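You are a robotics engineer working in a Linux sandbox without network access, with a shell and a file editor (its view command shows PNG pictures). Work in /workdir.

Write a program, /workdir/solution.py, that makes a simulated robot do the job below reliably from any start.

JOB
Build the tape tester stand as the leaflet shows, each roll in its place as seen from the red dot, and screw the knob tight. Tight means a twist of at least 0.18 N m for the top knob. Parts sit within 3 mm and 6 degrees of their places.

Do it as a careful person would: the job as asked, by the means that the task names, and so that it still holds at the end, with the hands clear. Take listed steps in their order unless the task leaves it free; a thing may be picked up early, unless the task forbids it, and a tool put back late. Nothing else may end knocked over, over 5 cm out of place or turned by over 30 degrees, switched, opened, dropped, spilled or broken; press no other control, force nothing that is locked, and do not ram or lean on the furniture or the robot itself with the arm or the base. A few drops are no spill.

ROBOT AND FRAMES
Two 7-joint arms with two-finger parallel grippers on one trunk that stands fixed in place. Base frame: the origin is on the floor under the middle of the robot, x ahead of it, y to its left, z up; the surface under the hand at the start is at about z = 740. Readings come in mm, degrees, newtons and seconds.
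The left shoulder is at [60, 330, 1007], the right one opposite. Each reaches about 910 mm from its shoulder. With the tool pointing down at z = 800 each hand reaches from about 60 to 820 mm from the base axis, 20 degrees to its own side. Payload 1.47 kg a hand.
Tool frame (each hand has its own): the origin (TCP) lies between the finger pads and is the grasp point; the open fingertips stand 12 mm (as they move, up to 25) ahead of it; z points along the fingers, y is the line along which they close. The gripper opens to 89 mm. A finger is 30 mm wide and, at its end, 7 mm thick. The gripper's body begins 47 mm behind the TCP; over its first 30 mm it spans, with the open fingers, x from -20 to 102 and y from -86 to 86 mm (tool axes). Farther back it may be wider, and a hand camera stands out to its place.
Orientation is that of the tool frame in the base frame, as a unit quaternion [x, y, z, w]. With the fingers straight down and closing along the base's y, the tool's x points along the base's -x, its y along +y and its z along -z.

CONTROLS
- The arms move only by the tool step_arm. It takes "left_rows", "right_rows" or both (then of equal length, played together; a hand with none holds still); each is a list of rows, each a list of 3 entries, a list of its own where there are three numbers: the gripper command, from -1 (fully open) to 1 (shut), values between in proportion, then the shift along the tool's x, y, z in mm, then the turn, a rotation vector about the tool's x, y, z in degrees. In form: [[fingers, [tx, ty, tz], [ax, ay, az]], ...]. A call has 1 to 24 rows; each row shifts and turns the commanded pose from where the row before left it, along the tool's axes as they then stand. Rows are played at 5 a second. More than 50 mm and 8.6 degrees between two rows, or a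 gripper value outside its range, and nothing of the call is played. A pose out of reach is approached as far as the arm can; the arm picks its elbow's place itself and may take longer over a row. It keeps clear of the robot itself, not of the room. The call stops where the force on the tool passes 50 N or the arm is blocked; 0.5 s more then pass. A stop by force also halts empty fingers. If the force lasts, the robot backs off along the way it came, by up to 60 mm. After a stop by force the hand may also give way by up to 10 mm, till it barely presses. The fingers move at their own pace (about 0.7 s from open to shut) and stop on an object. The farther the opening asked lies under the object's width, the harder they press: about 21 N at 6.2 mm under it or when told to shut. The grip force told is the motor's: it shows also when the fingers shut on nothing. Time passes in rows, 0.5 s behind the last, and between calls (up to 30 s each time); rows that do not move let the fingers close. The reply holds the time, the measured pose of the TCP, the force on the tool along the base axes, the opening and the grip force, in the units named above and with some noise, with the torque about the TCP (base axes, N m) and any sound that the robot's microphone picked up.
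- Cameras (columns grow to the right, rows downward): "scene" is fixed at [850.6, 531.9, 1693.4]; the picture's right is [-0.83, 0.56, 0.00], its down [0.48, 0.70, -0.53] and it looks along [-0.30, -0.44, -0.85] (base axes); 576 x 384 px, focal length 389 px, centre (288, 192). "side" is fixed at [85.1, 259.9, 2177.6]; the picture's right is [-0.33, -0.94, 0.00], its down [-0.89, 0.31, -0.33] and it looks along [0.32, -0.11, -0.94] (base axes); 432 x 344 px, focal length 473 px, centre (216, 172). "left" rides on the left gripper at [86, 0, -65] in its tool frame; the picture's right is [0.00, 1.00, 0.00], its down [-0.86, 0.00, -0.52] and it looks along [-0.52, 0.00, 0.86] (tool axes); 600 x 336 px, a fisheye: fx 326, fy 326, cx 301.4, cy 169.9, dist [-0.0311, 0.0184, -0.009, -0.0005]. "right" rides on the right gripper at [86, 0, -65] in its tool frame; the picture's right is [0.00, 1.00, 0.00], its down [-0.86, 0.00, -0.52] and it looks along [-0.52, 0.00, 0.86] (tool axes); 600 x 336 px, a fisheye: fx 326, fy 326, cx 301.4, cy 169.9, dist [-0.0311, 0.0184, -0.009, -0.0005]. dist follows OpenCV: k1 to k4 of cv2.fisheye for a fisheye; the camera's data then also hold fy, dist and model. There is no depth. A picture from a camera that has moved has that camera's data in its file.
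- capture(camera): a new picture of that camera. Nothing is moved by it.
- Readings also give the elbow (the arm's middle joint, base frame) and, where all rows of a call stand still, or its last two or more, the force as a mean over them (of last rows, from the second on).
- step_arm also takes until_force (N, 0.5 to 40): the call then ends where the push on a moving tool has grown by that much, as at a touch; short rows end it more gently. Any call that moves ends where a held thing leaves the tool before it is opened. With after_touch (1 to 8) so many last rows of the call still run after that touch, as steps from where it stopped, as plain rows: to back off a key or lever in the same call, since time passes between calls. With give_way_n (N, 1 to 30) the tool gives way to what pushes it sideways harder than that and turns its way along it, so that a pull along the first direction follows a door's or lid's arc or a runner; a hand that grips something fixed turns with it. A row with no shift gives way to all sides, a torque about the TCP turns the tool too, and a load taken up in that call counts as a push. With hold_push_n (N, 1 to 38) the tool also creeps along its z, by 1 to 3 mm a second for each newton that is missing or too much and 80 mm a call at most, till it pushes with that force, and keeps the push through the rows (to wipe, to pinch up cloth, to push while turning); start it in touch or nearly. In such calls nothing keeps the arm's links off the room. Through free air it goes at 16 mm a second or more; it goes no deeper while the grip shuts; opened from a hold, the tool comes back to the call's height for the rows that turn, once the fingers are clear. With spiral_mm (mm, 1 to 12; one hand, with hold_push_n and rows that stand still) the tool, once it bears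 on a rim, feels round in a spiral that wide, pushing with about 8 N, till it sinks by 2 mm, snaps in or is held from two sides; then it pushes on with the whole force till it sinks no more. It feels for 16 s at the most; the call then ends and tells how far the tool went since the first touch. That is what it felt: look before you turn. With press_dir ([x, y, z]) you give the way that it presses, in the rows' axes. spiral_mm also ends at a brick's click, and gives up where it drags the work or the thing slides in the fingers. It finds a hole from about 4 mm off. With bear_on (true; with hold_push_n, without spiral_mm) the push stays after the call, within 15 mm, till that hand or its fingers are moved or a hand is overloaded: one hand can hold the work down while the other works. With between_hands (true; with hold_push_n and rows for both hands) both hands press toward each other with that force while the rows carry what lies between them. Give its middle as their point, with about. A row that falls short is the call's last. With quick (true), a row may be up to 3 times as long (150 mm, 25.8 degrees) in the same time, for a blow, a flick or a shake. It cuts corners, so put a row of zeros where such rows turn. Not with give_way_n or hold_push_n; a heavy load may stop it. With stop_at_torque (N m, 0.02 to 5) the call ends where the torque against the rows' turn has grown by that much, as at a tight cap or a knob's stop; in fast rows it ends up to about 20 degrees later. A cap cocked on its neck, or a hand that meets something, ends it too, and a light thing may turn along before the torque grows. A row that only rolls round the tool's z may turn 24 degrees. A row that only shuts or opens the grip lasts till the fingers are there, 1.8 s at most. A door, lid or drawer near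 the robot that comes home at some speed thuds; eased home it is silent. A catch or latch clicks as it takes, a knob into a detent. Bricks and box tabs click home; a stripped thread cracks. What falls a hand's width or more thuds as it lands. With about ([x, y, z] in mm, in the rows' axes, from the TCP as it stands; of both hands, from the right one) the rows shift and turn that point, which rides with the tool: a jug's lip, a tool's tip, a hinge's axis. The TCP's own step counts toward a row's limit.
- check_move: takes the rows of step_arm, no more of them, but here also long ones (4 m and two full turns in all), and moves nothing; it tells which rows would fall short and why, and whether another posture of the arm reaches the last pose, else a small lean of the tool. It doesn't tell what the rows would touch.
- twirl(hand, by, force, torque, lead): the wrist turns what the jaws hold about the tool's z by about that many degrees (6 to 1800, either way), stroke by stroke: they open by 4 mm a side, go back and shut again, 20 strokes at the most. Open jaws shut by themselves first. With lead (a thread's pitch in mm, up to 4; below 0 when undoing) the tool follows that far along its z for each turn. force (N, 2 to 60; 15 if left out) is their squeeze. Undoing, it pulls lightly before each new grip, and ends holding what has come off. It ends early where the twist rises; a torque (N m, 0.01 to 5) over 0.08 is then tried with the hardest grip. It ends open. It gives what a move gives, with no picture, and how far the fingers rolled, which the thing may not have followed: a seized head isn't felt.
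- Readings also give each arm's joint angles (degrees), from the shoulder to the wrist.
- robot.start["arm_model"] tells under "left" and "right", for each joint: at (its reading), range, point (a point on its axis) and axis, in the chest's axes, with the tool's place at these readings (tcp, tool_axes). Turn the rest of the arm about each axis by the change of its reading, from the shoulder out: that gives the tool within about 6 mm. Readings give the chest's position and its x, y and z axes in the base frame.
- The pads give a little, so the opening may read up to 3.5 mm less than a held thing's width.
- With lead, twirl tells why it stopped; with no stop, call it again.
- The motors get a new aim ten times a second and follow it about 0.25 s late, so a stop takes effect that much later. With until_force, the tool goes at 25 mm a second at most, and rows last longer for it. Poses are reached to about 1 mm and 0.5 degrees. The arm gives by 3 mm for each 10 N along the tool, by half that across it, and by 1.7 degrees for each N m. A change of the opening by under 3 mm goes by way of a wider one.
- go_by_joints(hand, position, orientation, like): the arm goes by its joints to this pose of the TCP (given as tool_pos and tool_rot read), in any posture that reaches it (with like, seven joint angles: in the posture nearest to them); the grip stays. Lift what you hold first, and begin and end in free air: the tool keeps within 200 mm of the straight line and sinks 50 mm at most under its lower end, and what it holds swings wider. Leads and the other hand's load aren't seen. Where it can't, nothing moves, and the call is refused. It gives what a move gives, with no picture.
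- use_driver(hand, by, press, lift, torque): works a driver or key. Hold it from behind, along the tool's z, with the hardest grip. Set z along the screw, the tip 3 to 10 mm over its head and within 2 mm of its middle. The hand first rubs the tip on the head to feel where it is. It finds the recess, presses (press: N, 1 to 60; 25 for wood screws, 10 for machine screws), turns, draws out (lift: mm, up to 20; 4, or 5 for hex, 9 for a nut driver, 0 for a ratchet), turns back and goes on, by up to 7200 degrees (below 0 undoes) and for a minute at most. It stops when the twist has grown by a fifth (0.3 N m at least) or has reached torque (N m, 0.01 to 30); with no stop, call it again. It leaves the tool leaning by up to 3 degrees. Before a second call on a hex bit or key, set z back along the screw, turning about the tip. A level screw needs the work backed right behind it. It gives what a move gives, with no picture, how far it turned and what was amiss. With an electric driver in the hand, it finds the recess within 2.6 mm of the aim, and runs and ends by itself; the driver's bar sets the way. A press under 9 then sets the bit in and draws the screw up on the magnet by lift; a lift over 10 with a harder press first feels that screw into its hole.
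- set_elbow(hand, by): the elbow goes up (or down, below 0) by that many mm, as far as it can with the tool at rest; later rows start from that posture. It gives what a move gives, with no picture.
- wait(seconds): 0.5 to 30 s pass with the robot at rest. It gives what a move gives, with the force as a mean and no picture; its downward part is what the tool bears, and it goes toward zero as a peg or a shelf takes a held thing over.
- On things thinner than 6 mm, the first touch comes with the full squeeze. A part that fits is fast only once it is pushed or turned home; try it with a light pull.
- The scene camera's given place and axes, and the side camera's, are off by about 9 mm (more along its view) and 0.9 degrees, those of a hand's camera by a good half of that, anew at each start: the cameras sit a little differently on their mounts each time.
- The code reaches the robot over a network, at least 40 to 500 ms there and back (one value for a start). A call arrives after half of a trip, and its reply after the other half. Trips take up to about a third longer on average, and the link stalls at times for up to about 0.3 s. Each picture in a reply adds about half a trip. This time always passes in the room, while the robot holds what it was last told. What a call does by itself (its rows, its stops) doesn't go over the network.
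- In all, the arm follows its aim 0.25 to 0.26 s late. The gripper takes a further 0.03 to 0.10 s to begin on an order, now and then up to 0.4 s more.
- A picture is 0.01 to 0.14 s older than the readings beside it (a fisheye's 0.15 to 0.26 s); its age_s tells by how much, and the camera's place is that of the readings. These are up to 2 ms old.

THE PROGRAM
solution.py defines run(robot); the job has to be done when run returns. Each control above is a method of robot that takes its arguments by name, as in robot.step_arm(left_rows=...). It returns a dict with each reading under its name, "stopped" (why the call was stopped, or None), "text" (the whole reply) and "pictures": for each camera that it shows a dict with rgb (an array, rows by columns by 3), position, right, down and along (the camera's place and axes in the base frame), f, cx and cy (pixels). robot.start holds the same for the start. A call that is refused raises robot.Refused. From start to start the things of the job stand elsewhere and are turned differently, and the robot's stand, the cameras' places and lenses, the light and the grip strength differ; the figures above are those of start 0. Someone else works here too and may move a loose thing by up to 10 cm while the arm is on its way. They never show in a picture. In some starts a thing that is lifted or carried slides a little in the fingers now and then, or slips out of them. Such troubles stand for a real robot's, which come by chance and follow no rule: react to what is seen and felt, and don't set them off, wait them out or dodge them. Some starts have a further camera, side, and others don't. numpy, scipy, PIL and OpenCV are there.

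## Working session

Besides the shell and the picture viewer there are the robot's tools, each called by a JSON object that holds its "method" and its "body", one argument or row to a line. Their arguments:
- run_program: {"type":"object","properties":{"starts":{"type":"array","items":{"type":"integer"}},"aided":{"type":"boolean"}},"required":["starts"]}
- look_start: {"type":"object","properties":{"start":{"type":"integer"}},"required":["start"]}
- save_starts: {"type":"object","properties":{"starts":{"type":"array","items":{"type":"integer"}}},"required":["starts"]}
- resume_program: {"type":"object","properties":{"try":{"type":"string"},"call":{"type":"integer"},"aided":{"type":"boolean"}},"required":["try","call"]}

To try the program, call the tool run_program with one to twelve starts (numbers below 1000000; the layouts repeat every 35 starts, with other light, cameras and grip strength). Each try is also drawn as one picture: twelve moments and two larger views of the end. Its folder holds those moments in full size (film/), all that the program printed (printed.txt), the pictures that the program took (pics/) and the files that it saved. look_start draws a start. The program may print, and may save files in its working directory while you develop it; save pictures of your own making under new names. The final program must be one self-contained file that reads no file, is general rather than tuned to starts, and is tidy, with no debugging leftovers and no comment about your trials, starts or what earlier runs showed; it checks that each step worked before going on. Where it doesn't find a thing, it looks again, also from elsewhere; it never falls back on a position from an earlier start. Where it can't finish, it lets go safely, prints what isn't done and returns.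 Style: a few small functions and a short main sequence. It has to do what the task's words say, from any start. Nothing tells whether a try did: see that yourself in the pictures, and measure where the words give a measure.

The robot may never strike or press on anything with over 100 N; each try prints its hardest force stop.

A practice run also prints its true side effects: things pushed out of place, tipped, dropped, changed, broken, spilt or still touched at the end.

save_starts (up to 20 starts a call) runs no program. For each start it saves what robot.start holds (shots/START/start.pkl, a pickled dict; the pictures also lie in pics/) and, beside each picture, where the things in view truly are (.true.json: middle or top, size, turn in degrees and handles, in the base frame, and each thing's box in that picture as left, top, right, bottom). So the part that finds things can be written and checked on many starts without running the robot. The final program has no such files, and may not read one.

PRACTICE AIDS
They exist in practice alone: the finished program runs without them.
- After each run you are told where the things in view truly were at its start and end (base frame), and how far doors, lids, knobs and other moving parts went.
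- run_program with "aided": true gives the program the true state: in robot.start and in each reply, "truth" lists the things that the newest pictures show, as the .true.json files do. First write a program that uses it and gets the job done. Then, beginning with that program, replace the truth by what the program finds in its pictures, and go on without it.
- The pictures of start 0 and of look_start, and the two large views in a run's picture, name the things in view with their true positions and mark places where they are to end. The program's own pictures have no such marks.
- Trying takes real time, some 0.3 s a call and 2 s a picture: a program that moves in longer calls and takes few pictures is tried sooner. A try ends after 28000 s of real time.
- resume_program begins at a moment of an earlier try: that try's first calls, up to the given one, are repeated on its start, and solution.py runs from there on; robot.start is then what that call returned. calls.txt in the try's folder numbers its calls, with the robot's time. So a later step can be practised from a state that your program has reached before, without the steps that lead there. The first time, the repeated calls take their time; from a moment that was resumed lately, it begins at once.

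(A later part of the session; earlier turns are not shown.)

```bash
cd /workdir; cat src/30_fit.py src/40_world.py
```

```text
# --------------------------------------------------------------- measuring
# A thing's place is [x, y, z, tilt about x, tilt about y, yaw] of the middle of its
# base. Its outline has a row for each edge point: the point, the outward direction,
# the colour that grows outward (none: any change), and the range of viewing slopes
# (outward over upward) from which it shows.

ANY, DARK, PALE = (0, 0, 0), (0.2, 0.4, 0.4), (-0.3, -0.35, -0.35)
WOOD, BROWN, RED = (-0.7, 0, 0.7), (-0.6, 0.7, 0.5), (-0.7, 0.7, 0)
WHOLE, NEAR, FAR = (-99, 99), (0.08, 99), (-99, 0)


def loop(height, radius, colour, slopes=WHOLE, centre=0.0):
    out = circle(0.0, 1.0, int(10 + 1.6 * radius))
    return np.c_[centre + height * UP + radius * out, out, np.tile([*colour, *slopes], (len(out), 1))]


def square(height, width, colour):
    out = np.repeat(circle(0.0, 1.0, 4), 6, 0)
    along = np.tile(np.linspace(-0.35, 0.35, 6), 4)[:, None] * np.cross(UP, out)
    return np.c_[height * UP + width * (out / 2 + along), out, np.tile([*colour, *WHOLE], (len(out), 1))]


def slot(tier, index):
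    """The middle of a hole's mouth, in the frame of the foot (tier 0) or the shelf (tier 1)."""
    rho, height = ((50.8, 24.0), (43.75, 15.0))[tier]
    return rho * heading(45.0 + 90.0 * index) + height * UP


def peg_outline(centre=0.0):
    return np.vstack([loop(36.5, 12.7, BROWN, FAR, centre), loop(38, 11.1, PALE, NEAR, centre)])


RIMS = loop(24, 77.9, WOOD), loop(15, 69.1, WOOD)
RED_DOT = loop(24, 7, RED, WHOLE, 64 * heading(0.0))
BOSS = np.vstack([loop(51, 14.6, ANY), square(51, 12.7, DARK)])


def deck_outline(tier, pegs=()):
    """The foot or the shelf, with the pegs that are on it."""
    edges = [RIMS[tier], (RED_DOT, BOSS)[tier]]
    for index in range(4):
        mouth = slot(tier, index)
        edges.append(peg_outline(mouth - 10 * UP) if index in pegs else loop(0, 13.4, DARK, WHOLE, mouth))
    return np.vstack(edges)


OUTLINES = {
    "foot": deck_outline(0),
    "shelf": deck_outline(1),
    "peg": peg_outline(),
    "roll": np.vstack([loop(20.2, 13.8, DARK), loop(20.2, 16.2, PALE), loop(20.2, 21.55, ANY), loop(0, 21.5, ANY, NEAR)]),
    "knob": np.vstack([loop(26.1, 12, ANY), loop(20, 15.8, ANY, (-0.6, 0)), loop(9.5, 15.5, ANY, (0.08, 0.6))]),
}


def attitude(place):
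    tilt = Rotation.from_rotvec(place[..., 3:6] * [1, 1, 0], degrees=True)
    return (tilt * Rotation.from_rotvec(place[..., 5:6] * UP, degrees=True)).as_matrix()


def placed(points, place):
    return points @ np.swapaxes(attitude(place), -1, -2) + place[..., None, :3]


def in_sight(view, outline, place):
    """The outline's rows that face the camera inside the picture, and their normals there."""
    points, out = placed(outline[:, :3], place), outline[:, 3:6] @ attitude(place).T
    pixels = view.project(points)
    tangent = view.project(points + np.cross(attitude(place)[:, 2], out)) - pixels
    normals = unit(tangent[:, ::-1] * [1, -1])
    normals *= np.sign(dot(normals, view.project(points + out) - pixels))[:, None]
    slope = dot(out, view.eye - points) / ((view.eye - points) @ attitude(place)[:, 2])
    shown = (outline[:, 9] < slope) & (slope < outline[:, 10])
    shown &= ((pixels > 4) & (pixels < np.array(view.rgb.shape[1::-1]) - 5)).all(1)
    return outline[shown], normals[shown]


def contrast(change, outline):
    colour = outline[:, 6:9]
    return np.where(colour.any(1), dot(change, colour), 0.6 * norm(change))


def edges_near(view, outline, place, reach):
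    """Look along the outline's normals for edges. Gives the distance to them as a function of the place."""
    outline, normals = in_sight(view, outline, place)
    pixels = view.project(placed(outline[:, :3], place))
    steps = np.arange(-reach - 2, reach + 2.01, 0.25)
    rgb = view.read(view.rgb, pixels + steps[:, None, None] * normals)
    slope = contrast(4 * gaussian_filter1d(rgb, 2.5, axis=0, order=1), outline)[7:-7]
    best, each = slope[1:-1].argmax(0) + 1, np.arange(len(pixels))
    before, peak, after = (slope[best + k, each] for k in (-1, 0, 1))
    found = (peak >= np.maximum(before, after)) & (peak > 0.008 + 0.02 * rgb.mean((0, 2)))
    shift = steps[7 + best] + 0.125 * (before - after) / np.minimum(before - 2 * peak + after, -1e-9)
    points, normals, edges = outline[found, :3], normals[found], (pixels + shift[:, None] * normals)[found]
    return lambda at: dot(view.project(placed(points, at)) - edges, normals), len(outline)


def rough_fit(view, outline, guess, freedom):
    """Try many places round the guess and keep the one with the most contrast along the outline."""
    outline, normals = in_sight(view, outline, guess)
    random, best = np.random.default_rng(0), guess
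    for scale, width in ((1.0, 3.0), (0.4, 2.0), (0.15, 1.5)):
        places = best + scale * random.normal(size=(600, len(freedom))) @ freedom
        pixels = view.project(placed(outline[:, :3], places))
        outer, inner = (np.log(view.read(view.rgb, pixels + s * width * normals) + 0.12) for s in (1, -1))
        best = places[np.clip(contrast(outer - inner, outline), -0.1, 0.35).mean(1).argmax()]
    return best


def fit(view, outline, guess, freedom):
    """The place that matches the picture, and the share of the outline that it finds there.

    Each row of freedom is a way in which the place may be off, by about that much."""
    if len(in_sight(view, outline, guess)[0]) < 12:
        return guess, 0.0
    place = rough_fit(view, outline, guess, freedom)
    amounts = np.linalg.lstsq(freedom.T, place - guess, rcond=None)[0]
    slack = np.clip(230 / norm(view.eye - guess[:3]), 1, 1.6)
    for reach in (3.0, 2.0, 1.5):
        distance, count = edges_near(view, outline, place, reach * slack)
        amounts = least_squares(lambda u: np.r_[np.arcsinh(distance(guess + u @ freedom) / (0.4 * slack)), u], amounts,
                                loss="soft_l1").x
        place = guess + amounts @ freedom
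    return place, (abs(distance(place)) < 0.9 * slack).sum() / count


def freedom(sideways, up=0.0, tilt=0.0, yaw=0.0):
    spread = np.array([sideways, sideways, up, tilt, tilt, yaw])
    return np.diag(spread)[spread > 0]


def dot_side(views, places):
    """The direction of the red dot from the foot's middle."""
    redness = 0.0
    for view, place in zip(views, places):
        rgb = view.read(view.rgb, view.project(circle(place[:3] + 24 * UP, 64.0, 180)[None]))[0]
        redness += np.log((rgb[:, 0] + 0.1) / (rgb[:, 1] + 0.1))
    return 2.0 * gaussian_filter1d(redness, 2, mode="wrap").argmax()


def hole_phase(view, centre):
    """The shelf's yaw, from the four dark holes."""
    light = view.read(view.rgb[..., 0], view.project(circle(centre + 15 * UP, 43.75, 180)[None]))[0]
    return -np.degrees(np.angle(np.fft.rfft(light)[4])) / 4


def solve_mount(views, places, mount):
    """The camera's mount and the foot's place that agree best with all the views."""
    distances = [edges_near(view, OUTLINES["foot"], place, 1.5)[0] for view, place in zip(views, places)]

    def misfit(unknown):
        for view in views:
            view.set_mount(unknown[:6])
        place = np.array([*unknown[6:8], TABLE, 0, 0, unknown[8]])
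        return np.concatenate([distance(place) for distance in distances] + [(unknown[:6] - mount) / [20, 20, 20, 2, 2, 2]])

    start = least_squares(misfit, np.r_[mount, places[0][[0, 1, 5]]]).x
    best = least_squares(misfit, start, loss="cauchy", f_scale=0.3)
    return best.x[:6], np.array([*best.x[6:8], TABLE, 0, 0, best.x[8]]), np.median(abs(misfit(best.x)))


# --------------------------------------------------------------- the table

@dataclass(frozen=True)
class Kind:
    width: float      # where the fingers take it
    height: float
    radius: float
    tips: tuple       # heights of the fingertips over its base, the best first
    travel: float     # how far it goes down from the first touch to its seat


KINDS = {"peg": Kind(26, 38, 13, (16,), 10), "roll": Kind(43, 20, 21.5, (5, 10, 14), 28),
         "shelf": Kind(29, 51, 69, (26,), 61), "knob": Kind(31, 26, 16, (7, 13), 10)}
# Hue and saturation of the tapes, and each tier's rolls anticlockwise from the red dot.
TAPES = {"red": (3, 0.56), "orange": (29, 0.6), "yellow": (48, 0.57), "green": (102, 0.36),
         "teal": (181, 0.42), "blue": (224, 0.43), "purple": (275, 0.42), "pink": (342, 0.24)}
TIERS = (("yellow", "green", "blue", "red"), ("orange", "teal", "purple", "pink"))
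SHELF_SEAT, STUD_TOP = 94.0, 155.0


@dataclass(eq=False)
class Part:
    kind: str
    place: np.ndarray
    name: str


@dataclass
class Stand:
    """What is built so far. The decks are the places of the foot and, later, the shelf."""
    decks: list
    pegs: tuple = field(default_factory=lambda: ([], []))
    rolls: tuple = field(default_factory=lambda: ([], []))

    def outline(self):
        tier = len(self.decks) - 1
        return deck_outline(tier, self.pegs[tier])

    def move_to(self, place):
        shift = place - self.decks[-1]
        self.decks = [deck + shift * [1, 1, 0, 0, 0, 1] for deck in self.decks[:-1]] + [place]

    def seat(self, kind, index):
        """The place where a part belongs."""
        deck = self.decks[-1]
        if kind in ("shelf", "knob"):
            return deck + [0, 0, SHELF_SEAT if kind == "shelf" else KINDS["shelf"].height, 0, 0, 0]
        mouth = placed(slot(len(self.decks) - 1, index)[None], deck)[0]
        return np.r_[mouth - (10 * UP if kind == "peg" else 0), 0, 0, 0]

    def blocks(self):
        foot = self.decks[0]
        rows = [column(foot, r, h) for r, h in ((78, 24), (13, SHELF_SEAT), (9, 141), (5, STUD_TOP))]
        rows += [column(shelf, r, h) for shelf in self.decks[1:] for r, h in ((69, 15), (15, 51))]
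        for tier, deck in enumerate(self.decks):
            mouths = placed(np.array([slot(tier, index) for index in range(4)]), deck)
            rows += [column(mouths[index], 13, 28) for index in self.pegs[tier]]
            rows += [column(mouths[index], 21.5, 20) for index in self.rolls[tier]]
        return rows


def column(base, radius, height):
    return wall(base, base, radius, base[2] + height)


def wall(start, end, radius, top):
    """Everything under top and within radius of a line on the table is blocked."""
    return [*start[:2], *end[:2], radius, top]


@dataclass
class World:
    stand: Stand
    wanted: list
    loose: list = field(default_factory=list)
    trays: list = field(default_factory=list)
    leaflet: np.ndarray = None
    back: float = 0.0         # the way in which the leaflet leans
    right_wall: float = -460.0

    def behind_leaflet(self, points):
        return dot((points - self.leaflet) * [1, 1, 0], heading(self.back))

    def tray_depth(self, point):
        """How far inside a tray the point lies; below 0 if outside."""
        return max([cv2.pointPolygonTest(tray.astype(np.float32), point[:2].tolist(), True) for tray in self.trays],
                   default=-1000)

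    def blocks(self, without=None):
        back, left = heading(self.back), heading(self.back + 90)
        rows = self.stand.blocks()
        for part in self.loose:
            if part is not without and part.kind == "shelf":
                rows += [column(part.place, 69, 15), column(part.place, 15, 51)]
            elif part is not without:
                rows.append(column(part.place, KINDS[part.kind].radius, KINDS[part.kind].height))
        rows += [wall(tray[k - 1], tray[k], 6, TABLE + 11) for tray in self.trays for k in range(4)]
        rows += [wall(self.leaflet + d * back - 205 * left, self.leaflet + d * back + 205 * left, 8, TABLE + 1.8 * d + 12)
                 for d in range(5, 160, 10)]
        rows.append(wall(self.leaflet + 285 * back - 900 * left, self.leaflet + 285 * back + 900 * left, 100, 3000))
        rows.append(wall((0, self.right_wall - 100), (1200, self.right_wall - 100), 100, 3000))
        return np.array(rows)


def best_view(views, point):
    def merit(view):
        rim = view.project(circle(point + 20 * UP, 25.0, 12)[None])
        return view.read(view.clear, rim).min() + unit(view.eye - point)[2]
    return max(views, key=merit)


def measure(view, kind, place, spread=3.0):
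    return fit(view, OUTLINES[kind], place, freedom(spread, yaw=spread * (kind == "shelf")))


def name_rolls(views, rolls, names):
    """Give each roll the wanted colour that it is most like."""
    def chroma(hue, saturation):
        return saturation * heading(float(hue))

    seen = []
    for roll in rolls:
        view = best_view(views, roll.place[:3])
        tape = np.median(view.read(view.rgb, view.project(circle(roll.place[:3] + 20 * UP, 19.0, 24)[None])), 1)
        seen.append(chroma(*cv2.cvtColor(tape[None], cv2.COLOR_RGB2HSV)[0, 0, :2]))
    cost = norm(np.reshape(seen, (-1, 1, 3)) - np.reshape([chroma(*TAPES[name]) for name in names], (-1, 3))) ** 2
    pairs = zip(*linear_sum_assignment(cost))
    return [Part("roll", rolls[i].place, names[j]) for i, j in pairs if cost[i, j] < 0.3 ** 2]


def find_parts(world, views, cells, like):
    """Fill in the trays and the loose parts that are still wanted."""
    behind, beside = world.behind_leaflet(cells), dot(cells - world.leaflet, heading(world.back + 90))
    free = (behind < 150) & ((behind < -8) | (abs(beside) > 218)) & (norm(cells - world.stand.decks[0][:3]) > 86)
    shelves = peaks(cells, like["shelf"] * free, 0.65, 100)[:"shelf" in world.wanted]
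    for centre in shelves:
        free &= norm(cells - centre) > 76
    world.trays = find_trays(cells, like["tray"] * free)
    world.loose = []
    for kind, least in (("shelf", 0), ("roll", 0.2), ("peg", 0.5), ("knob", 0.4)):
        found = []
        for centre in shelves if kind == "shelf" else peaks(cells, like[kind] * free, least, 24)[:14]:
            view = best_view(views, centre)
            floor = TABLE + 4 * (world.tray_depth(centre) > 0)
            place, share = measure(view, kind, np.r_[centre[:2], floor, 0, 0, hole_phase(view, centre)])
            if share > 0.55:
                found.append(Part(kind, place, kind))
                free &= norm((cells - place[:3])[..., :2]) > KINDS[kind].radius + 10
        colours = [name for name in world.wanted if name in TAPES]
        world.loose += name_rolls(views, found, colours) if kind == "roll" else found[:world.wanted.count(kind)]
    world.right_wall = min([world.right_wall] + [part.place[1] - 120 for part in world.loose])


def scan(view, outline, guess, span=120):
    """The level shift of a round outline that gives the most contrast."""
    outline, normals = in_sight(view, outline, guess)
    steps = np.arange(-span, span + 1, 3.0)
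    shifts = np.stack(np.meshgrid(steps, steps, [0.0]), -1).reshape(-1, 1, 3)
    pixels = view.project(placed(outline[:, :3], guess) + shifts)
    outer, inner = (np.log(view.read(view.rgb, pixels + s * 3 * normals) + 0.12) for s in (1, -1))
    return guess + np.r_[shifts[np.clip(contrast(outer - inner, outline), -0.1, 0.35).sum(1).argmax(), 0], 0, 0, 0]


def find_stand(view, stand, least=0.4):
    """Measure the stand where it was, else search round there. Gives how far it has moved."""
    before, tier, outline = stand.decks[-1], len(stand.decks) - 1, stand.outline()
    place, share = fit(view, outline, before, freedom(1.5, yaw=1.5))
    if share < least:
        rim = RIMS[tier]
        centre = fit(view, rim, scan(view, rim, before), freedom(3))[0]
        tries = [fit(view, outline, centre + [0, 0, 0, 0, 0, turn], freedom(1.5, yaw=4)) for turn in range(-40, 41, 10)]
        place, share = max(tries, key=lambda t: t[1])
    if share < least:
        raise Trouble("the stand is not in sight")
    stand.move_to(place)
    return norm(place[:2] - before[:2]) + abs(place[5] - before[5])
```

```bash
cd /workdir; cat src/50_plan.py src/60_hand.py
```

```text
# ---------------------------------------------------------------- planning

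LEANS = (-15.0, 0.0, 12.0, 25.0, 35.0, 43.0, 50.0, 57.0)
YAWS = np.arange(0.0, 360.0, 10.0)
CRUISE, STROKE = 985.0, 300.0
PULLS = (0, 30, -30, 60, -60, 90, 120, 150, 180, 210, 240)
PARKED = {"left": np.array([350.0, 600, 1100, 0, 0]), "right": np.array([380.0, -330, 1150, 0, 0])}


@dataclass
class Hold:
    """How a part sits in the hand: its base in the tool frame, the lean at which it is upright, its yaw there."""
    kind: str
    offset: np.ndarray
    lean: float
    twist: float = 0.0

    def pose(self, base, yaw):
        """The hand's pose, or poses, with the part's base there."""
        pose = np.stack(np.broadcast_arrays(0.0, 0.0, 0.0, yaw, self.lean), -1)
        pose[..., :3] = base[:3] - tool_axes(pose) @ self.offset
        return pose

    def place(self, pose):
        return np.r_[pose[:3] + tool_axes(pose) @ self.offset, 0, 0, pose[3] + self.twist]

    def balls(self):
        rim = circle(11 * UP, KINDS[self.kind].radius - 9, 16) @ tool_axes(np.array([0, 0, 0, 0, self.lean]))
        return np.c_[self.offset + rim, np.full(16, 11)]


def finger_length(opening):
    return np.interp(opening, [26, 45, 65, 89], [25, 23.5, 20, 12])


def planned_hold(kind, lean, tips):
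    """The hold whose lowest fingertip corner is so far over the part's base."""
    x, slant = np.clip(-lean / 3, -11, 11), np.radians(lean)
    rise = tips + (15 - abs(x)) * abs(np.sin(slant))
    return Hold(kind, np.array([x - rise * np.sin(slant), 0, finger_length(KINDS[kind].width) + rise * np.cos(slant)]), lean)


def hand_balls(opening, shut_to):
    """Balls (x, y, z, radius) in the tool frame that fill the hand, with the fingers at two openings."""
    balls = [(-44, 0, -92, 19), (-44, 0, -110, 19), (87, 0, -77, 18), (99, 0, -84, 19), (62, 0, -108, 15),
             (0, 0, -170, 42), (0, 0, -210, 46), (0, 0, -250, 52)]
    balls += [(x, y, -62, 17) for x in (-4, 12) for y in (-38, -13, 13, 38)]
    balls += [(x, y, z, 23) for x in (-15, 15) for y in (-32, 0, 32) for z in (-95, -132)]
    for width in (opening, shut_to):
        tip = finger_length(width)
        for s in (1, -1):
            balls += [(x, s * (width / 2 + 4), tip - 3.5, 4) for x in (-12, -6, 0, 6, 12)]
            balls += [(x, s * (width / 2 + 7), tip - z, 8) for x in (-8, 8) for z in (17, 30, 43)]
            balls += [(0, s * (width / 2 + y), tip - z, 13) for y, z in ((22, 52), (36, 72))]
    return np.array(balls, float)


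def clearance(side, poses, balls, blocks):
    """The least gap between the hand and anything else, the other hand included."""
    other = PARKED["left" if side == "right" else "right"]
    blocks = np.vstack([blocks, wall(other - 300 * np.eye(5)[0], other + 60 * np.eye(5)[0], 100, 3000)])
    points = poses[..., None, :3] + balls[:, :3] @ np.swapaxes(tool_axes(poses), -1, -2)
    gap = points[..., 2] - TABLE
    for block in blocks:
        line, off = block[2:4] - block[:2], points[..., :2] - block[:2]
        off = off - np.clip(off @ line / (line @ line + 1e-9), 0, 1)[..., None] * line
        gap = np.minimum(gap, np.hypot(np.maximum(norm(off) - block[4], 0), np.maximum(points[..., 2] - block[5], 0)))
    return (gap - balls[:, 3]).min(-1)


def comfortable(side, pose):
    return posture(side, pose)[1] & (abs(turn_of(side, pose)) < 156)


def shifted(pose, up=0.0, ahead=0.0, left=0.0):
    moved = np.array(pose)
    moved[..., :3] += up * UP + ahead * heading(pose[..., 3]) + left * heading(pose[..., 3] + 90)
    return moved


def way_up(world, side, pose, balls):
    """A free way to cruising height in front of the leaflet: straight up to a bend, then slanting to its top."""
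    inward, height = unit((shoulder(side) - pose[:3]) * [1, 1, 0]), max(CRUISE - pose[2], 0)
    pulls, bends = np.array(list(product(PULLS, (0, 4, 8)))).T
    steps = np.arange(13)[:, None]
    ways = np.tile(pose, (13, len(pulls), 1))
    ways[..., :3] += (pulls * np.maximum(steps - bends, 0) / (12 - bends))[..., None] * inward + steps[..., None] * height / 12 * UP
    possible = (world.behind_leaflet(ways[-1, :, :3]) < 0) & posture(side, ways[1 if height else -1:])[1].all(0)
    tightness = np.maximum(10 - clearance(side, ways[1:], balls, world.blocks()), 0) ** 2
    best = np.argmin(tightness.mean(0) + abs(pulls) / 4 + 1e4 * ~possible)
    return ways[bends[best], best], ways[-1, best]


def discomfort(side, poses, balls, blocks, rise):
    """The cost of working at each of these poses, coming from rise above it."""
    gap = clearance(side, poses, balls, blocks)
    possible = (gap > 1) & comfortable(side, poses) & comfortable(side, shifted(poses, rise))
    return np.where(possible, 30 / np.maximum(gap, 1) + (turn_of(side, poses) / 90) ** 2, np.inf)


def placing_costs(side, hold, seat, yaws, blocks):
    """A part comes straight down to a seat on the stand from as high as the stud."""
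    width, rise = KINDS[hold.kind].width, TABLE + STUD_TOP + 25 - seat[2] if seat[2] > TABLE + 5 else 30
    return discomfort(side, hold.pose(seat, yaws), hand_balls(width + 10, width), blocks, rise)


def plans(world, part, seat, busy):
    """All ways to take the part and put it straight on its seat (if given), the best first."""
    kind, blocks, ways = KINDS[part.kind], world.blocks(part), []
    leans = (0.0,) if part.kind == "knob" and seat is not None else LEANS
    for side, lean, tips in product(SIGN, leans, kind.tips):
        hold = planned_hold(part.kind, lean, tips)
        poses = hold.pose(part.place, YAWS)
        if not posture(side, poses)[1].any():
            continue
        cost = discomfort(side, poses, hand_balls(kind.width + 18, kind.width), blocks, 45)
        if seat is not None and part.kind == "shelf":
            cost += np.tile(placing_costs(side, hold, seat, YAWS + seat[5] - part.place[5], blocks).reshape(4, 9).min(0), 4)
        elif seat is not None:
            cost += placing_costs(side, hold, seat, YAWS, blocks).min()
        cost += ((lean - 22) / 18) ** 2 + (tips - kind.tips[0]) + 2 * (side != busy)
        ways += [(cost[k], side, hold, poses[k]) for k in np.argsort(cost)[:3] if cost[k] < np.inf]
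    return sorted(ways, key=lambda way: way[0])


def placing_yaw(world, side, hold, seat):
    if hold.kind == "knob":
        return bearing(seat[:3] - shoulder(side)) + STROKE / 2
    yaws = seat[5] - hold.twist + np.arange(0.0, 360.0, 90.0) if hold.kind == "shelf" else YAWS
    cost = placing_costs(side, hold, seat, yaws, world.blocks())
    if cost.min() == np.inf:
        raise Trouble(f"the {hold.kind} can't be placed as it is held")
    return yaws[cost.argmin()]


def free_spot(world, side, hold):
    """The hand's pose for setting its part down on bare table, where it is easy to take up again."""
    blocks, foot = world.blocks(), world.stand.decks[0][:3]
    spots = np.stack(np.meshgrid(np.arange(360.0, 640, 20), np.arange(-360.0, 420, 20), [TABLE]), -1).reshape(-1, 3)
    line, off = blocks[:, 2:4] - blocks[:, :2], spots[:, None, :2] - blocks[:, :2]
    off -= np.clip(dot(off, line) / (dot(line, line) + 1e-9), 0, 1)[..., None] * line
    room = (norm(off) - blocks[:, 4]).min(1) - KINDS[hold.kind].radius
    merit = np.minimum(room, 70) - 0.1 * norm(spots - foot) - 0.1 * abs(spots[:, 0] - 420)
    for k in np.argsort(-merit):
        if room[k] > 12 and world.tray_depth(spots[k]) < 0:
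            cost = placing_costs(side, hold, spots[k], YAWS, blocks)
            if cost.min() < np.inf:
                return hold.pose(spots[k], YAWS[cost.argmin()])
    raise Trouble(f"there is no room to set the {hold.kind} down")


# ------------------------------------------------------------------ moving

class Hand:
    """One arm. Its aim is the commanded pose and its pose the measured one."""

    def __init__(self, robot, side):
        self.robot, self.side = robot, side
        self.opening, self.hold, self.mount, self.grey = 89.0, None, None, None
        self.note(robot.start)
        self.aim = self.pose.copy()

    def note(self, reply):
        yaw, pitch, _ = Rotation.from_quat(reply[f"{self.side}_tool_rot"]).as_euler("ZYX", degrees=True)
        self.pose = np.r_[reply[f"{self.side}_tool_pos"], yaw, -pitch]
        self.width, self.squeeze = reply[f"{self.side}_width"], reply[f"{self.side}_grasp_force"]
        self.reply = reply

    def call(self, control, **arguments):
        try:
            self.note(getattr(self.robot, control)(**arguments))
        except self.robot.Refused as refusal:
            raise Trouble(f"{control} was refused: {refusal}")
        if self.reply["stopped"]:
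            self.aim = self.pose.copy()
        if self.hold and abs(self.width - KINDS[self.hold.kind].width) > 12:
            kind, self.hold = self.hold.kind, None
            raise Trouble(f"the {kind} has left the fingers")
        return not self.reply["stopped"]

    def send(self, moves, **options):
        rows = [[1 - 2 * self.opening / 89, *np.array(move, float).tolist()] for move in moves]
        return self.call("step_arm", **{f"{self.side}_rows": rows}, **options)

    def play(self, poses, **options):
        """Go through these poses, one a row. Tells whether the call ran to its end."""
        moves = []
        for pose in poses:
            axes = tool_axes(self.aim)
            turn = Rotation.from_matrix(axes.T @ tool_axes(pose)).as_rotvec(degrees=True)
            moves.append(((pose - self.aim)[:3] @ axes, turn))
            self.aim = np.array(pose)
        return self.send(moves, **options)

    def glide(self, goal, step=20.0, **options):
        """Go in a straight line. Tells whether the hand got there without touching anything."""
        goal = np.r_[goal[:3], self.aim[3] + wrap(goal[3] - self.aim[3]), goal[4]]
        count = int(max(norm((goal - self.aim)[:3]) / step, norm((goal - self.aim)[3:]) / 4) + 0.99)
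        poses = np.linspace(self.aim, goal, count + 1)[1:]
        if not all(self.play(poses[k:k + 24], **options) for k in range(0, count, 24)):
            return False
        if norm((self.pose - goal)[:3]) > 10:
            self.aim = self.pose.copy()
            raise Trouble("the arm fell short")
        return True

    def creep(self, goal, step=8.0):
        if not self.glide(goal, step, until_force=4):
            raise Trouble("the hand met something on its way")

    def roll(self, by, step, **options):
        """Turn about the upright fingers. Tells whether the turn ran to its end."""
        count = int(max(np.ceil(abs(by) / step), 1))
        self.aim = self.aim + [0, 0, 0, by, 0]
        return self.send([([0, 0, 0], [0, 0, -by / count])] * count, **options)

    def grip(self, opening):
        self.opening = opening
        self.play([self.aim])

    def jump(self, pose):
        if not self.call("go_by_joints", hand=self.side, position=pose[:3].tolist(), like=posture(self.side, pose)[0].tolist(),
                         orientation=Rotation.from_matrix(tool_axes(pose)).as_quat().tolist()):
            raise Trouble("the arm was stopped on its way")
        self.aim = np.array(pose)

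    def cruise(self, goal):
        """Cross high over the table in short hops, with the wrist turning the way that it can."""
        ends = [np.r_[pose[:3], turn_of(self.side, pose), pose[4]] for pose in (self.aim, goal)]
        count = int(np.ceil(max(abs(ends[1] - ends[0]) / [300, 300, 300, 70, 40]) - 0.002))
        for pose in np.linspace(*ends, count + 1)[1:-1]:
            pose[3] += bearing(pose[:3] - shoulder(self.side))
            choices = np.array([[*pose[:4], pose[4] + change] for change in (0, -10, 10, -20, 20, -30, -40)])
            for choice in choices[posture(self.side, choices)[1]][:1]:
                self.jump(choice)
        if count:
            self.jump(goal)

    def way_up(self, world, pose):
        width = self.width if self.hold else self.opening
        balls = np.vstack([hand_balls(width, width)] + ([self.hold.balls()] if self.hold else []))
        return way_up(world, self.side, pose, balls)

    def rise(self, world):
        if self.aim[2] < CRUISE - 2 and not all(map(self.glide, self.way_up(world, self.aim))):
            raise Trouble("the hand met something on its way up")

    def travel(self, world, goal):
        """Go up, across and carefully down to the goal; a goal up high may be drawn in to be within reach."""
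        bend, top = self.way_up(world, goal)
        self.rise(world)
        self.cruise(top)
        if goal[2] < CRUISE:
            self.creep(bend)
            self.creep(goal)

    def look(self):
        self.call("wait", seconds=0.5)
        picture = self.robot.capture(camera=self.side)["pictures"][self.side]
        if self.mount is None:
            self.mount = np.r_[stated_axes(picture) @ (picture["position"] - self.pose[:3]), 0, 0, 0]
            self.grey = table_grey(picture)
        return View(picture, self.pose[:3], self.mount, self.grey)


def engage(hands, world, side):
    """Park the other hand and give this one."""
    for hand in hands.values():
        if hand.side != side:
            hand.rise(world)
            hand.cruise(PARKED[hand.side])
    return hands.get(side)
```

```bash
cd /workdir; cat src/70_job.py src/80_run.py src/90_dev.py; cat dev/build.sh dev/resume.sh dev/base.py dev/t_stock.py dev/sumr.sh
```

```text
# ------------------------------------------------------- looking the table over

CELLS = grid([280, -660], [990, 660])
# Turn from the arm's direction, lean, height, and the shift ahead and to the left of the post.
CALIBRATION = ((145, -10, CRUISE, 20, 0), (70, 0, CRUISE, 20, 0), (0, 25, 915, -55, 125), (0, 35, 835, -85, 0),
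               (0, 25, 915, -55, -125), (-70, 0, CRUISE, 20, 0))


def survey(hands, round_=0):
    """Pictures of the whole table, by side; each round takes them from somewhat other places."""
    views = {side: [] for side in hands}
    across = {"left": (290, 190, 390)[round_ % 3], "right": (-250, -320, -150)[round_ % 3]}
    for x, lean in ((480, 15), (610, 22), (745, 27)):
        for side in ("left", "right") if round_ % 3 == 2 else ("right", "left"):
            hands[side].jump(np.array([x, across[side], 1105.0, 0, lean]))
        for side, hand in hands.items():
            views[side].append(hand.look())
    return views


def calibrate(hand, world):
    """Find the camera's true mount, and the foot's place, from several views of the foot."""
    foot, views, places = world.stand.decks[0], [], []
    for turn, lean, height, ahead, left in CALIBRATION:
        yaw = bearing(foot[:3] - shoulder(hand.side)) + turn
        pose = shifted(np.r_[foot[:2], height, yaw, lean], 0, ahead, left)
        if height == CRUISE or comfortable(hand.side, pose):
            hand.travel(world, pose)
            views.append(hand.look())
            place, share = fit(views[-1], RIMS[0], foot, freedom(6, 7))
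            if share < 0.5:
                raise Trouble("the foot is not where it was")
            places.append(place)
    yaw = dot_side(views, places)
    places = [fit(view, OUTLINES["foot"], np.r_[place[:5], yaw], freedom(1, 2, 1, 3))[0] for view, place in zip(views, places)]
    mount, foot, misfit = solve_mount(views, places, hand.mount)
    if misfit > 0.3:
        raise Trouble("the views of the foot disagree")
    hand.mount = mount
    world.stand.move_to(foot)


def get_ready(hands, wanted, round_):
    views = survey(hands, round_)
    like = likeness(views["left"] + views["right"], CELLS)
    sureness, leaflet, back = find_leaflet(CELLS, like["edge"])
    feet = peaks(CELLS, like["foot"] * (CELLS[..., 0] < leaflet[0]), 0.55, 200)
    if not feet or sureness < 0.4:
        raise Trouble("the foot or the leaflet is not in sight")
    world = World(Stand([np.r_[feet[0], 0, 0, 0]]), wanted, leaflet=leaflet, back=back)
    for side in ("right", "left"):
        calibrate(engage(hands, world, side), world)
        for view in views[side]:
            view.set_mount(hands[side].mount)
    take_stock(world, views["left"] + views["right"])
    return world


def take_stock(world, views):
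    for view, shelf in product(views, world.stand.decks[1:]):
        view.hide(np.vstack([circle(shelf[:3] + h * UP, 69.0, 24) for h in (0, 40)]))
    like = likeness(views, CELLS)
    sureness, leaflet, back = find_leaflet(CELLS, like["edge"])
    if sureness > 0.6:
        world.leaflet, world.back = leaflet, back
    find_parts(world, views, CELLS, like)


def look_again(hands, world, round_):
    engage(hands, world, None)
    for hand in hands.values():
        hand.grip(89)
    views = sum(survey(hands, round_).values(), [])
    find_stand(best_view(views, world.stand.decks[-1][:3]), world.stand)
    take_stock(world, views)


# ------------------------------------------------------- taking and placing

def sight(hand, part):
    place, share = measure(hand.look(), part.kind, part.place)
    if share < (0.45 if part.kind == "peg" else 0.33):
        raise Trouble(f"the {part.name} is not where it was")
    part.place = place


def pick(hand, world, part, hold, yaw):
    """Look at the part from just above and again between the fingers, then shut them on it and lift it."""
    width = KINDS[part.kind].width
    hand.rise(world)
    hand.grip(width + 18)
    hand.travel(world, shifted(hold.pose(part.place, yaw), 45))
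    sight(hand, part)
    grasp = hold.pose(part.place, yaw)
    if clearance(hand.side, grasp, hand_balls(width + 18, width), world.blocks(part)) < -1:
        raise Trouble(f"there is no room for the fingers at the {part.name}")
    hand.creep(shifted(grasp, 40))
    hand.creep(grasp, 5)
    sight(hand, part)
    offset = (part.place - np.r_[hand.pose[:3], 0, 0, 0])[:3] @ tool_axes(hand.pose)
    if norm(offset - hold.offset) > 4:
        raise Trouble(f"the {part.name} has shifted")
    hand.grip(0)
    if abs(hand.width - width) > 3:
        hand.grip(width + 18)
        raise Trouble(f"the fingers did not get the {part.name}")
    hand.hold = Hold(part.kind, offset * [1, 0, 1], hold.lean, part.place[5] - yaw)
    world.loose.remove(part)
    hand.glide(shifted(hand.aim, 45), 10)


def check_hold(hand, view):
    """Measure how the part sits in the fingers. Gives how far it has slid."""
    hold, guess = hand.hold, hand.hold.place(hand.pose)
    ahead, left = heading(hand.pose[3]), heading(hand.pose[3] + 90)
    ways = np.array([[*ahead, 0, 0, 0], [*left, 0, 0, 0], [*UP, 0, 0, 0], [0, 0, 0, *-left], [0, 0, 0, *UP]])
    count = 4 + (hold.kind == "shelf")
    firm, slid = (fit(view, OUTLINES[hold.kind], guess, (np.c_[spread] * ways)[:count])
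                  for spread in ([0.3, 0.1, 0.6, 0.05, 0.5], [3, 0.3, 4, 6, 1]))
    place, share = slid if firm[1] < min(0.6, slid[1] - 0.15) else firm
    if share < 0.3:
        raise Trouble(f"the {hold.kind} sits askew in the fingers")
    offset = (place[:3] - hand.pose[:3]) @ tool_axes(hand.pose)
    tilt = dot(place[3:6], -left)
    hand.hold = Hold(hold.kind, offset, hand.pose[4] - tilt if abs(tilt) > 1.5 else hold.lean, place[5] - hand.pose[3])
    return norm(offset - hold.offset) + abs(hand.hold.lean - hold.lean)


def let_go(hand):
    kind, hand.hold = KINDS[hand.hold.kind], None
    hand.grip(kind.width + 10)
    hand.glide(shifted(hand.aim, 35), 8)


def set_down(hand, world):
    """Stand the part in the hand on a free piece of table."""
    pose = free_spot(world, hand.side, hand.hold)
    hand.travel(world, shifted(pose, 30))
    hand.glide(shifted(pose, -4), 3, until_force=3)
    place = hand.hold.place(hand.pose)
    place[2] = TABLE
    let_go(hand)
    return place


def fetch(hands, world, name, index):
    """Take up a part of that name so that it can go to its seat, by way of the table if need be."""
    for _ in range(3):
        busy = max(hands, key=lambda side: norm((hands[side].aim - PARKED[side])[:3]))
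        parts = [part for part in world.loose if part.name == name]
        if not parts:
            raise Trouble(f"no {name} is in sight")
        for seat in (world.stand.seat(parts[0].kind, index), None):
            ways = [(*way, part) for part in parts for way in plans(world, part, seat, busy)]
            if ways:
                break
        else:
            raise Trouble(f"no hand can get at the {name}")
        _, side, hold, pose, part = min(ways, key=lambda way: way[0])
        hand = engage(hands, world, side)
        pick(hand, world, part, hold, pose[3])
        if seat is not None:
            return hand
        world.loose.append(Part(part.kind, set_down(hand, world), name))
    raise Trouble(f"the {name} can't be taken so that it fits")


def lookout(hand, stand, yaw, lean):
    """A high pose from which the camera sees the stand past whatever the hand holds."""
    deck = stand.decks[-1]
    pose = np.r_[deck[:2], CRUISE, yaw, lean]
    eye = tool_axes(pose) @ [86, 0, -65]
    back = dot(eye, heading(yaw)) - (CRUISE + eye[2] - deck[2] - 20) * np.tan(np.radians(24 - lean))
    aside = 175 if hand.hold and hand.hold.kind == "shelf" else 0
    choices = [shifted(pose, 0, -np.clip(back, -80, 140), s * aside) for s in (1, -1)]
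    return min(choices, key=lambda p: norm(p[:3] - shoulder(hand.side)) + 1000 * (not comfortable(hand.side, p)))


def line_up(hand, world, index):
    """Bring the part to just over its seat, measuring both as it goes. Gives the seat."""
    stand, kind = world.stand, hand.hold.kind
    for _ in range(4):
        yaw = placing_yaw(world, hand.side, hand.hold, stand.seat(kind, index))
        hand.travel(world, lookout(hand, stand, yaw, hand.hold.lean))
        view = hand.look()
        if check_hold(hand, view) + find_stand(view, stand) < 5:
            break
    seat = stand.seat(kind, index)
    if kind == "shelf":
        yaw += wrap(4 * (seat[5] - hand.hold.twist - yaw)) / 4
    if kind == "roll":
        peg, share = fit(view, OUTLINES["peg"], seat - [0, 0, 10, 0, 0, 0], freedom(0.3))
        seat[:2] = peg[:2] if share > 0.5 else seat[:2]
    gap = KINDS[kind].travel + 7
    hand.travel(world, shifted(hand.hold.pose(seat, yaw), gap))
    view = hand.look()
    check_hold(hand, view)
    if kind != "shelf":
        deck, share = fit(view, stand.outline(), stand.decks[-1], freedom(0.4, yaw=0.4))
        if share < 0.2:
            raise Trouble("the stand is not where it was")
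        seat[:2] += (deck - stand.decks[-1])[:2]
    hand.creep(shifted(hand.hold.pose(seat, yaw), gap - 2))
    return seat


def push_home(hand, seat):
    """Lower the part to its seat, feeling round for the way in if it catches. Tells whether it is home."""
    home = hand.hold.pose(seat, 0.0)[2]
    for attempt in range(4):
        if attempt == 2:
            hand.play([hand.aim] * 3, hold_push_n=8, spiral_mm=2.5, press_dir=(-UP @ tool_axes(hand.aim)).tolist())
            hand.aim = hand.pose.copy()
        hand.glide(np.r_[hand.aim[:2], home - 4, hand.aim[3:]], 2, until_force=6)
        if hand.pose[2] - home < 2.5:
            return True
    return False


def insert(hand, world, index):
    kind = hand.hold.kind
    for _ in range(3):
        seat = line_up(hand, world, index)
        if push_home(hand, seat):
            return
        hand.glide(shifted(hand.hold.pose(np.r_[hand.hold.place(hand.pose)[:2], seat[2]], hand.aim[3]), KINDS[kind].travel + 12), 4)
    raise Trouble(f"the {kind} does not go in")


def seat_part(hand, world, index):
    """Put the part in, let go of it, and see that it is there."""
    stand, kind, tier = world.stand, hand.hold.kind, len(world.stand.decks) - 1
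    insert(hand, world, index)
    place = np.r_[hand.hold.place(hand.pose)[:2], stand.seat(kind, index)[2:]]
    let_go(hand)
    place, share = fit(hand.look(), OUTLINES[kind], place, freedom(1, 1, yaw=2 * (kind == "shelf")))
    if share < 0.35:
        raise Trouble(f"the {kind} is not seen in its place")
    if kind == "shelf":
        stand.decks.append(place)
    else:
        (stand.pegs if kind == "peg" else stand.rolls)[tier].append(index)


def start_thread(hand, world):
    """Set the knob on the stud and turn it under a light push, till a light pull does not lift it. Gives its seat."""
    for _ in range(3):
        seat = line_up(hand, world, 0)
        if hand.hold.lean:
            raise Trouble("the knob sits askew in the fingers")
        hand.glide(hand.hold.pose(seat, hand.aim[3]), 1.5, until_force=2)
        hand.roll(-STROKE, 13, hold_push_n=5, stop_at_torque=0.2)
        hand.play([shifted(hand.aim, 3)])
        if not hand.play([shifted(hand.aim, up) for up in np.arange(0.7, 16, 0.7)], until_force=4):
            return seat
        hand.jump(hand.pose * [1, 1, 1, 1, 0])
    raise Trouble("the knob does not take the thread")


def wind_back(hand, knob):
    """Let go of the knob, see where it is, and turn back round that place for a new stroke."""
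    hand.hold = None
    hand.grip(KINDS["knob"].width + 13)
    knob.place, share = fit(hand.look(), OUTLINES["knob"], knob.place, freedom(2, 2))
    if share < 0.4:
        raise Trouble("the knob is not on the stud")
    hand.jump(planned_hold("knob", 0.0, 6).pose(knob.place, hand.aim[3]))
    hand.roll(STROKE / 2 - turn_of(hand.side, hand.aim), 23)


def twist(hand, knob, by, step, push, torque):
    """One stroke, pressing with that part of the squeeze so that the stand stays put. Tells whether the torque was reached."""
    hand.grip(0)
    if abs(hand.width - KINDS["knob"].width) > 4:
        raise Trouble("the knob is not between the fingers")
    reached = not hand.roll(-by, step, hold_push_n=push * hand.squeeze, stop_at_torque=torque)
    wind_back(hand, knob)
    return reached


def screw_knob(hand, world):
    seat = start_thread(hand, world)
    knob = Part("knob", hand.hold.place(hand.pose), "knob")
    wind_back(hand, knob)
    if not any(twist(hand, knob, STROKE, 15, 0.2, 0.15) and twist(hand, knob, 48, 2, 0.32, 0.24) for _ in range(14)):
        raise Trouble("the knob does not get tight")
    twist(hand, knob, 24, 2, 0.32, 0.32)
    if knob.place[2] - seat[2] > 3.5:
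        raise Trouble("the knob is not down on the shelf")


# ----------------------------------------------------------------- the job

def tier_steps(tier):
    return [("peg", index) for index in range(4)] + [(name, index) for index, name in enumerate(TIERS[tier])]


STEPS = tier_steps(0) + [("shelf", 0)] + tier_steps(1) + [("knob", 0)]


def persist(action, tries):
    """Run the action, which is told the number of its round, till it works."""
    for round_ in range(tries):
        try:
            return action(round_)
        except Trouble as trouble:
            print(f"trouble: {trouble}")
    raise Trouble("it did not work out")


def free_hands(hands, world):
    for hand in hands.values():
        if hand.hold:
            set_down(hand, world)


def do_step(hands, world, name, index, round_):
    if round_:
        free_hands(hands, world)
        look_again(hands, world, round_ - 1)
    hand = fetch(hands, world, name, index)
    if name == "knob":
        screw_knob(hand, world)
    else:
        seat_part(hand, world, index)
    world.wanted.remove(name)


def run(robot):
    hands = {side: Hand(robot, side) for side in SIGN}
    wanted, world = [name for name, _ in STEPS], None
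    try:
        world = persist(partial(get_ready, hands, wanted), 4)
        for name, index in STEPS:
            persist(partial(do_step, hands, world, name, index), 7)
        print("The stand is built and the knob is tight.")
    except Trouble:
        print("Not done:", ", ".join(wanted))
    if world:
        with suppress(Trouble):
            free_hands(hands, world)
            engage(hands, world, None)


# ---- development logging (not part of the final program)
import pickle as _pk, sys as _sys, time as _time, traceback as _tb
np.set_printoptions(suppress=True, precision=2, linewidth=220)
_LOG = open("log.txt", "w"); _V = []; _N = [0]; _ST = {}
def _log(*a): print(*a, file=_LOG, flush=True)
def _wrap(name, show, owner=None):
    f = getattr(owner, name) if owner else globals()[name]
    def g(*a, **k):
        r = f(*a, **k); show(r, *a, **k); return r
    setattr(owner, name, g) if owner else globals().__setitem__(name, g)
_call = Hand.call
def _c(self, control, **a):
    _N[0] += 1; aim = self.aim.copy()
    try: return _call(self, control, **a)
    finally:
        r = self.reply; s = self.side; e = self.pose - aim; e[3] = wrap(e[3]); e *= control != "go_by_joints"
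        o = {k: v for k, v in a.items() if k not in (s + "_rows", "hand", "position", "like", "orientation", "press_dir", "seconds")}
        extra = [l for l in r.get("text", "").split("\n") if l and not l.startswith(("left_", "right_", "chest", "time", "stopped", "truth")) and "joints allow a turn" not in l]
        _log(f"#{_N[0]} {r['time_s']} {s[0]} {control[:4]} {o or ''} at {self.pose.round(1)} e {e[:3].round(1)} w {self.width}/{self.squeeze} F {r[s+'_force']}" + (f" T {r[s+'_torque']}" if control == "twirl" or "stop_at_torque" in a else ""), ("TOUCH" if "changed by as much" in (r["stopped"] or "") else (r["stopped"] or "")[:300]), str(extra)[:400] if extra else "")
Hand.call = _c
def _look(v, hand):
    _N[0] += 1; v.n = len(_V)
    _V.append(dict(pic=v.picture, tcp=v.tcp, mount=hand.mount, grey=hand.grey, side=hand.side, pose=hand.pose, call=_N[0], fits=[], hold=hand.hold and vars(hand.hold)))
_wrap("look", _look, Hand)
def _fit(r, view, outline, guess, free):
    who = _sys._getframe(2).f_code.co_name; who = _sys._getframe(3).f_code.co_name if who in ("measure", "<genexpr>") else who
    _V[view.n]["fits"].append(dict(who=who, outline=outline.astype(np.float32), guess=guess.copy(), free=free, place=r[0].copy(), share=r[1]))
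    if who != "find_parts": _log(f"   fit v{view.n} {who} {r[0].round(1)} d {r[0] - guess} q {r[1]:.2f}")
_wrap("fit", _fit)
_wrap("solve_mount", lambda r, *a: _log("   mount", *r))
_wrap("take_stock", lambda r, w, v: _log("STOCK", w.leaflet, w.back, [(p.name, *p.place[:3].round().astype(int).tolist()) for p in w.loose]))
_wrap("find_stand", lambda r, *a: r > 3 and _log("MOVED stand", r))
_wrap("check_hold", lambda r, h, v: r > 2 and _log("SLID", r, h.hold))
_ds = do_step
def do_step(hands, world, name, index, round_):
    _log(f"STEP {name} {index} round {round_} call {_N[0]}"); _ST[_N[0]] = _pk.dumps(dict(
        hands={s: {k: (vars(v) if isinstance(v, Hold) else v) for k, v in vars(h).items() if k not in ("robot", "reply")} for s, h in hands.items()},
        stand=vars(world.stand), loose=[vars(p) for p in world.loose], world={k: v for k, v in vars(world).items() if k not in ("stand", "loose")}, step=(name, index)))
    _ds(hands, world, name, index, round_)
_ti = Trouble.__init__
def _t(self, *a): _log("TROUBLE", *a); _ti(self, *a)
Trouble.__init__ = _t
_run = run
def run(robot):
    t = _time.time()
    try: _run(robot)
    except BaseException: _log(_tb.format_exc()); print(_tb.format_exc()[-700:])
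    _log("END real", round(_time.time() - t), "cpu", round(_time.process_time()))
    _pk.dump(_V, open("views.pkl", "wb")); _pk.dump(_ST, open("states.pkl", "wb"))
#!/bin/bash
# build.sh [dev [extra files]] : concatenates src into solution.py
cd /workdir
cat src/[0-8]*.py > solution.py
if [ "$1" = dev ]; then shift; cat src/90_dev.py "$@" >> solution.py; fi
python -m py_compile solution.py && wc -l solution.py
#!/bin/bash
# resume.sh RUN CALL [extra files]: builds a dev solution.py that goes on from the saved state at that call
cd /workdir
python - "$1" "$2" <<'P'
import sys,glob,pickle,base64
st=pickle.load(open(glob.glob(f'/workdir/runs/{sys.argv[1]}*/states.pkl')[0],'rb'))
call=int(sys.argv[2])
open('/tmp/res.py','w').write(f'''
import base64
_S = _pk.loads(base64.b64decode({base64.b64encode(st[call])!r})); _N[0] = {call}
STEPS = STEPS[len(STEPS) - len(_S["world"]["wanted"]):]
def get_ready(hands, wanted, round_):
    for s, h in hands.items():
        vars(h).update(_S["hands"][s]); h.hold = h.hold and Hold(**h.hold)
    return World(**{{**_S["world"], "wanted": wanted}}, stand=Stand(**_S["stand"]), loose=[Part(**p) for p in _S["loose"]])
''')
P
shift; shift
dev/build.sh dev /tmp/res.py "$@"
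import sys,time,pickle,glob; sys.path.insert(0,'/workdir/dev')
for f in sorted(glob.glob('/workdir/src/[0-8]*.py')): exec(compile(open(f).read(),f,'exec'))
from mont import *
np.set_printoptions(suppress=True,precision=2,linewidth=200)
def draw(view,items,zoom=3,box=None):
    im=cv2.resize(np.ascontiguousarray(view.picture['rgb']),None,fx=zoom,fy=zoom,interpolation=cv2.INTER_CUBIC)
    allp=[]
    for o,p in items:
        o,_=in_sight(view,o,p)
        px=view.project(placed(o[:,:3],p));allp.append(px)
        for u in px: cv2.circle(im,tuple(np.round((u+.5)*zoom-.5).astype(int)),1,(0,255,255),-1)
    if box:
        c=np.clip(np.vstack(allp).mean(0),box,[600-box,336-box]).astype(int)
        im=im[(c[1]-box)*zoom:(c[1]+box)*zoom,(c[0]-box)*zoom:(c[0]+box)*zoom]
    return im
def mk(s,m,grey): return View(s['pic'],np.array(s['r'][s['side']+'_tool_pos']),m,grey)
def m0(s): return np.r_[stated_axes(s['pic'])@(s['pic']['position']-s['r'][s['side']+'_tool_pos']),0,0,0]
def views(run):
    V=pickle.load(open(glob.glob(f'/workdir/runs/{run}*/views.pkl')[0] if '/' not in run else run+'/views.pkl','rb'))
    return V
def vw(d): return View(d['pic'],d['tcp'],d['mount'],d['grey'])
def gamma(im,g=0.55): return (255*(im/255.)**g).astype(np.uint8)
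def save(name,ims,cols):
    h=max(i.shape[0] for i in ims);w=max(i.shape[1] for i in ims)
    rows=-(-len(ims)//cols);out=np.zeros((rows*h,cols*w,3),np.uint8)
    for k,i in enumerate(ims): out[k//cols*h:k//cols*h+i.shape[0],k%cols*w:k%cols*w+i.shape[1]]=i
    cv2.imwrite('/workdir/view/'+name+'.png',out[...,::-1])
def label(im,t):
    im=np.ascontiguousarray(im);cv2.putText(im,str(t),(3,14),0,0.45,(0,0,0),3);cv2.putText(im,str(t),(3,14),0,0.45,(255,255,0),1);return im
def draw_fit(d,f,zoom=4,box=45,place=None,outline=None,g=0.6):
    v=vw(d);o=f['outline'].astype(float) if outline is None else outline;p=f['place'] if place is None else place
    im=gamma(cv2.resize(np.ascontiguousarray(v.picture['rgb']),None,fx=zoom,fy=zoom,interpolation=cv2.INTER_CUBIC),g)
    oo,_=in_sight(v,o,p);px=v.project(placed(oo[:,:3],p))
    for u in px: cv2.circle(im,tuple(np.round((u+.5)*zoom-.5).astype(int)),1,(0,255,255),-1)
    if box:
        c=np.clip(px.mean(0) if len(px) else np.array([300,168]),box,[600-box,336-box]).astype(int)
        im=im[(c[1]-box)*zoom:(c[1]+box)*zoom,(c[0]-box)*zoom:(c[0]+box)*zoom]
    return im
def surveys(run):
    """lists of 6 survey views (dicts), in order"""
    V=views(run); out=[]; cur=[]
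    for i,d in enumerate(V):
        d['i']=i
        if abs(d['pose'][2]-1105)<4 and abs(wrap(d['pose'][3]))<3 and d['pose'][4]>10:
            cur.append(d)
            if len(cur)==6: out.append(cur); cur=[]
        else: cur=[]
    last={d['side']:d['mount'] for d in V}
    for s in out:
        for d in s: d['mount']=last[d['side']]
    return out
def ortho(vs,cells,h=20):
    tot=0;w=1e-6
    for v in vs:
        px=v.project(cells+h*UP); wt=(unit(v.eye-cells)[...,2]**12*v.read(v.clear,px))[...,None]
        tot=tot+wt*v.read(v.rgb,px); w=w+wt
    return np.clip(tot/w*130,0,255).astype(np.uint8)
def up(im): return np.ascontiguousarray(im[::-1,::-1])
exec(open('/workdir/dev/base.py').read())
def cases(pattern=('019','020')):
    """(run, survey no, views, world at that time)"""
    for run in sorted(r for p in pattern for r in glob.glob(f'/workdir/runs/{p}_*')):
        S=surveys(run); st=pickle.load(open(run+'/states.pkl','rb')); calls=sorted(st)
        for k,s in enumerate(S):
            c=s[0]['call']; before=[x for x in calls if x<c]
            T=pickle.loads(st[before[-1] if before else calls[0]])
            if not before and k+1<len(S) and S[k+1][0]['call']<calls[0]: first_failed=True
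            w=World(**T['world'],stand=Stand(**T['stand']),loose=[Part(**p) for p in T['loose']])
            yield run.split('/')[-1],k,s,w
if __name__=='__main__':
    for run,k,s,w in cases():
        if k: continue
        vs=[vw(d) for d in s]; like=likeness(vs,CELLS)
        sure,lf,back=find_leaflet(CELLS,like['edge'])
        ft=(like['foot']*(CELLS[...,0]<lf[0])); 
        def at(kind,p): return like[kind][norm((CELLS-p[:3])[...,:2])<6].max()
        print(run,f"leaf {sure:.2f} foot {ft.max():.2f} shelfasfoot {at('foot',[p for p in w.loose if p.kind=='shelf'][0].place):.2f}",
              {kind:np.round(sorted(at(kind,p.place) for p in w.loose if p.kind==kind)[:2],2).tolist() for kind in KINDS},len(w.loose))
#!/bin/bash
# sumr.sh RUN : one line of troubles per start
for d in /workdir/runs/$1*; do echo "== $(basename $d) grip $(grep -m1 -o "w 2[56][0-9.]*/[123][0-9.]*" $d/log.txt | cut -d/ -f2) spirals $(grep -c spiral_mm $d/log.txt) $(grep END $d/log.txt)"; awk '/^STEP/{s=$2" "$3" r"$5} /^(TROUBLE|SLID|MOVED)|heard/{t=$0; if (t ~ /heard/) {sub(/.*heard/,"heard",t)}; printf "  %d[%s] %s;", NR, s, substr(t,1,48)} END{print ""}' $d/log.txt | sed 's/TROUBLE //g'; done
```

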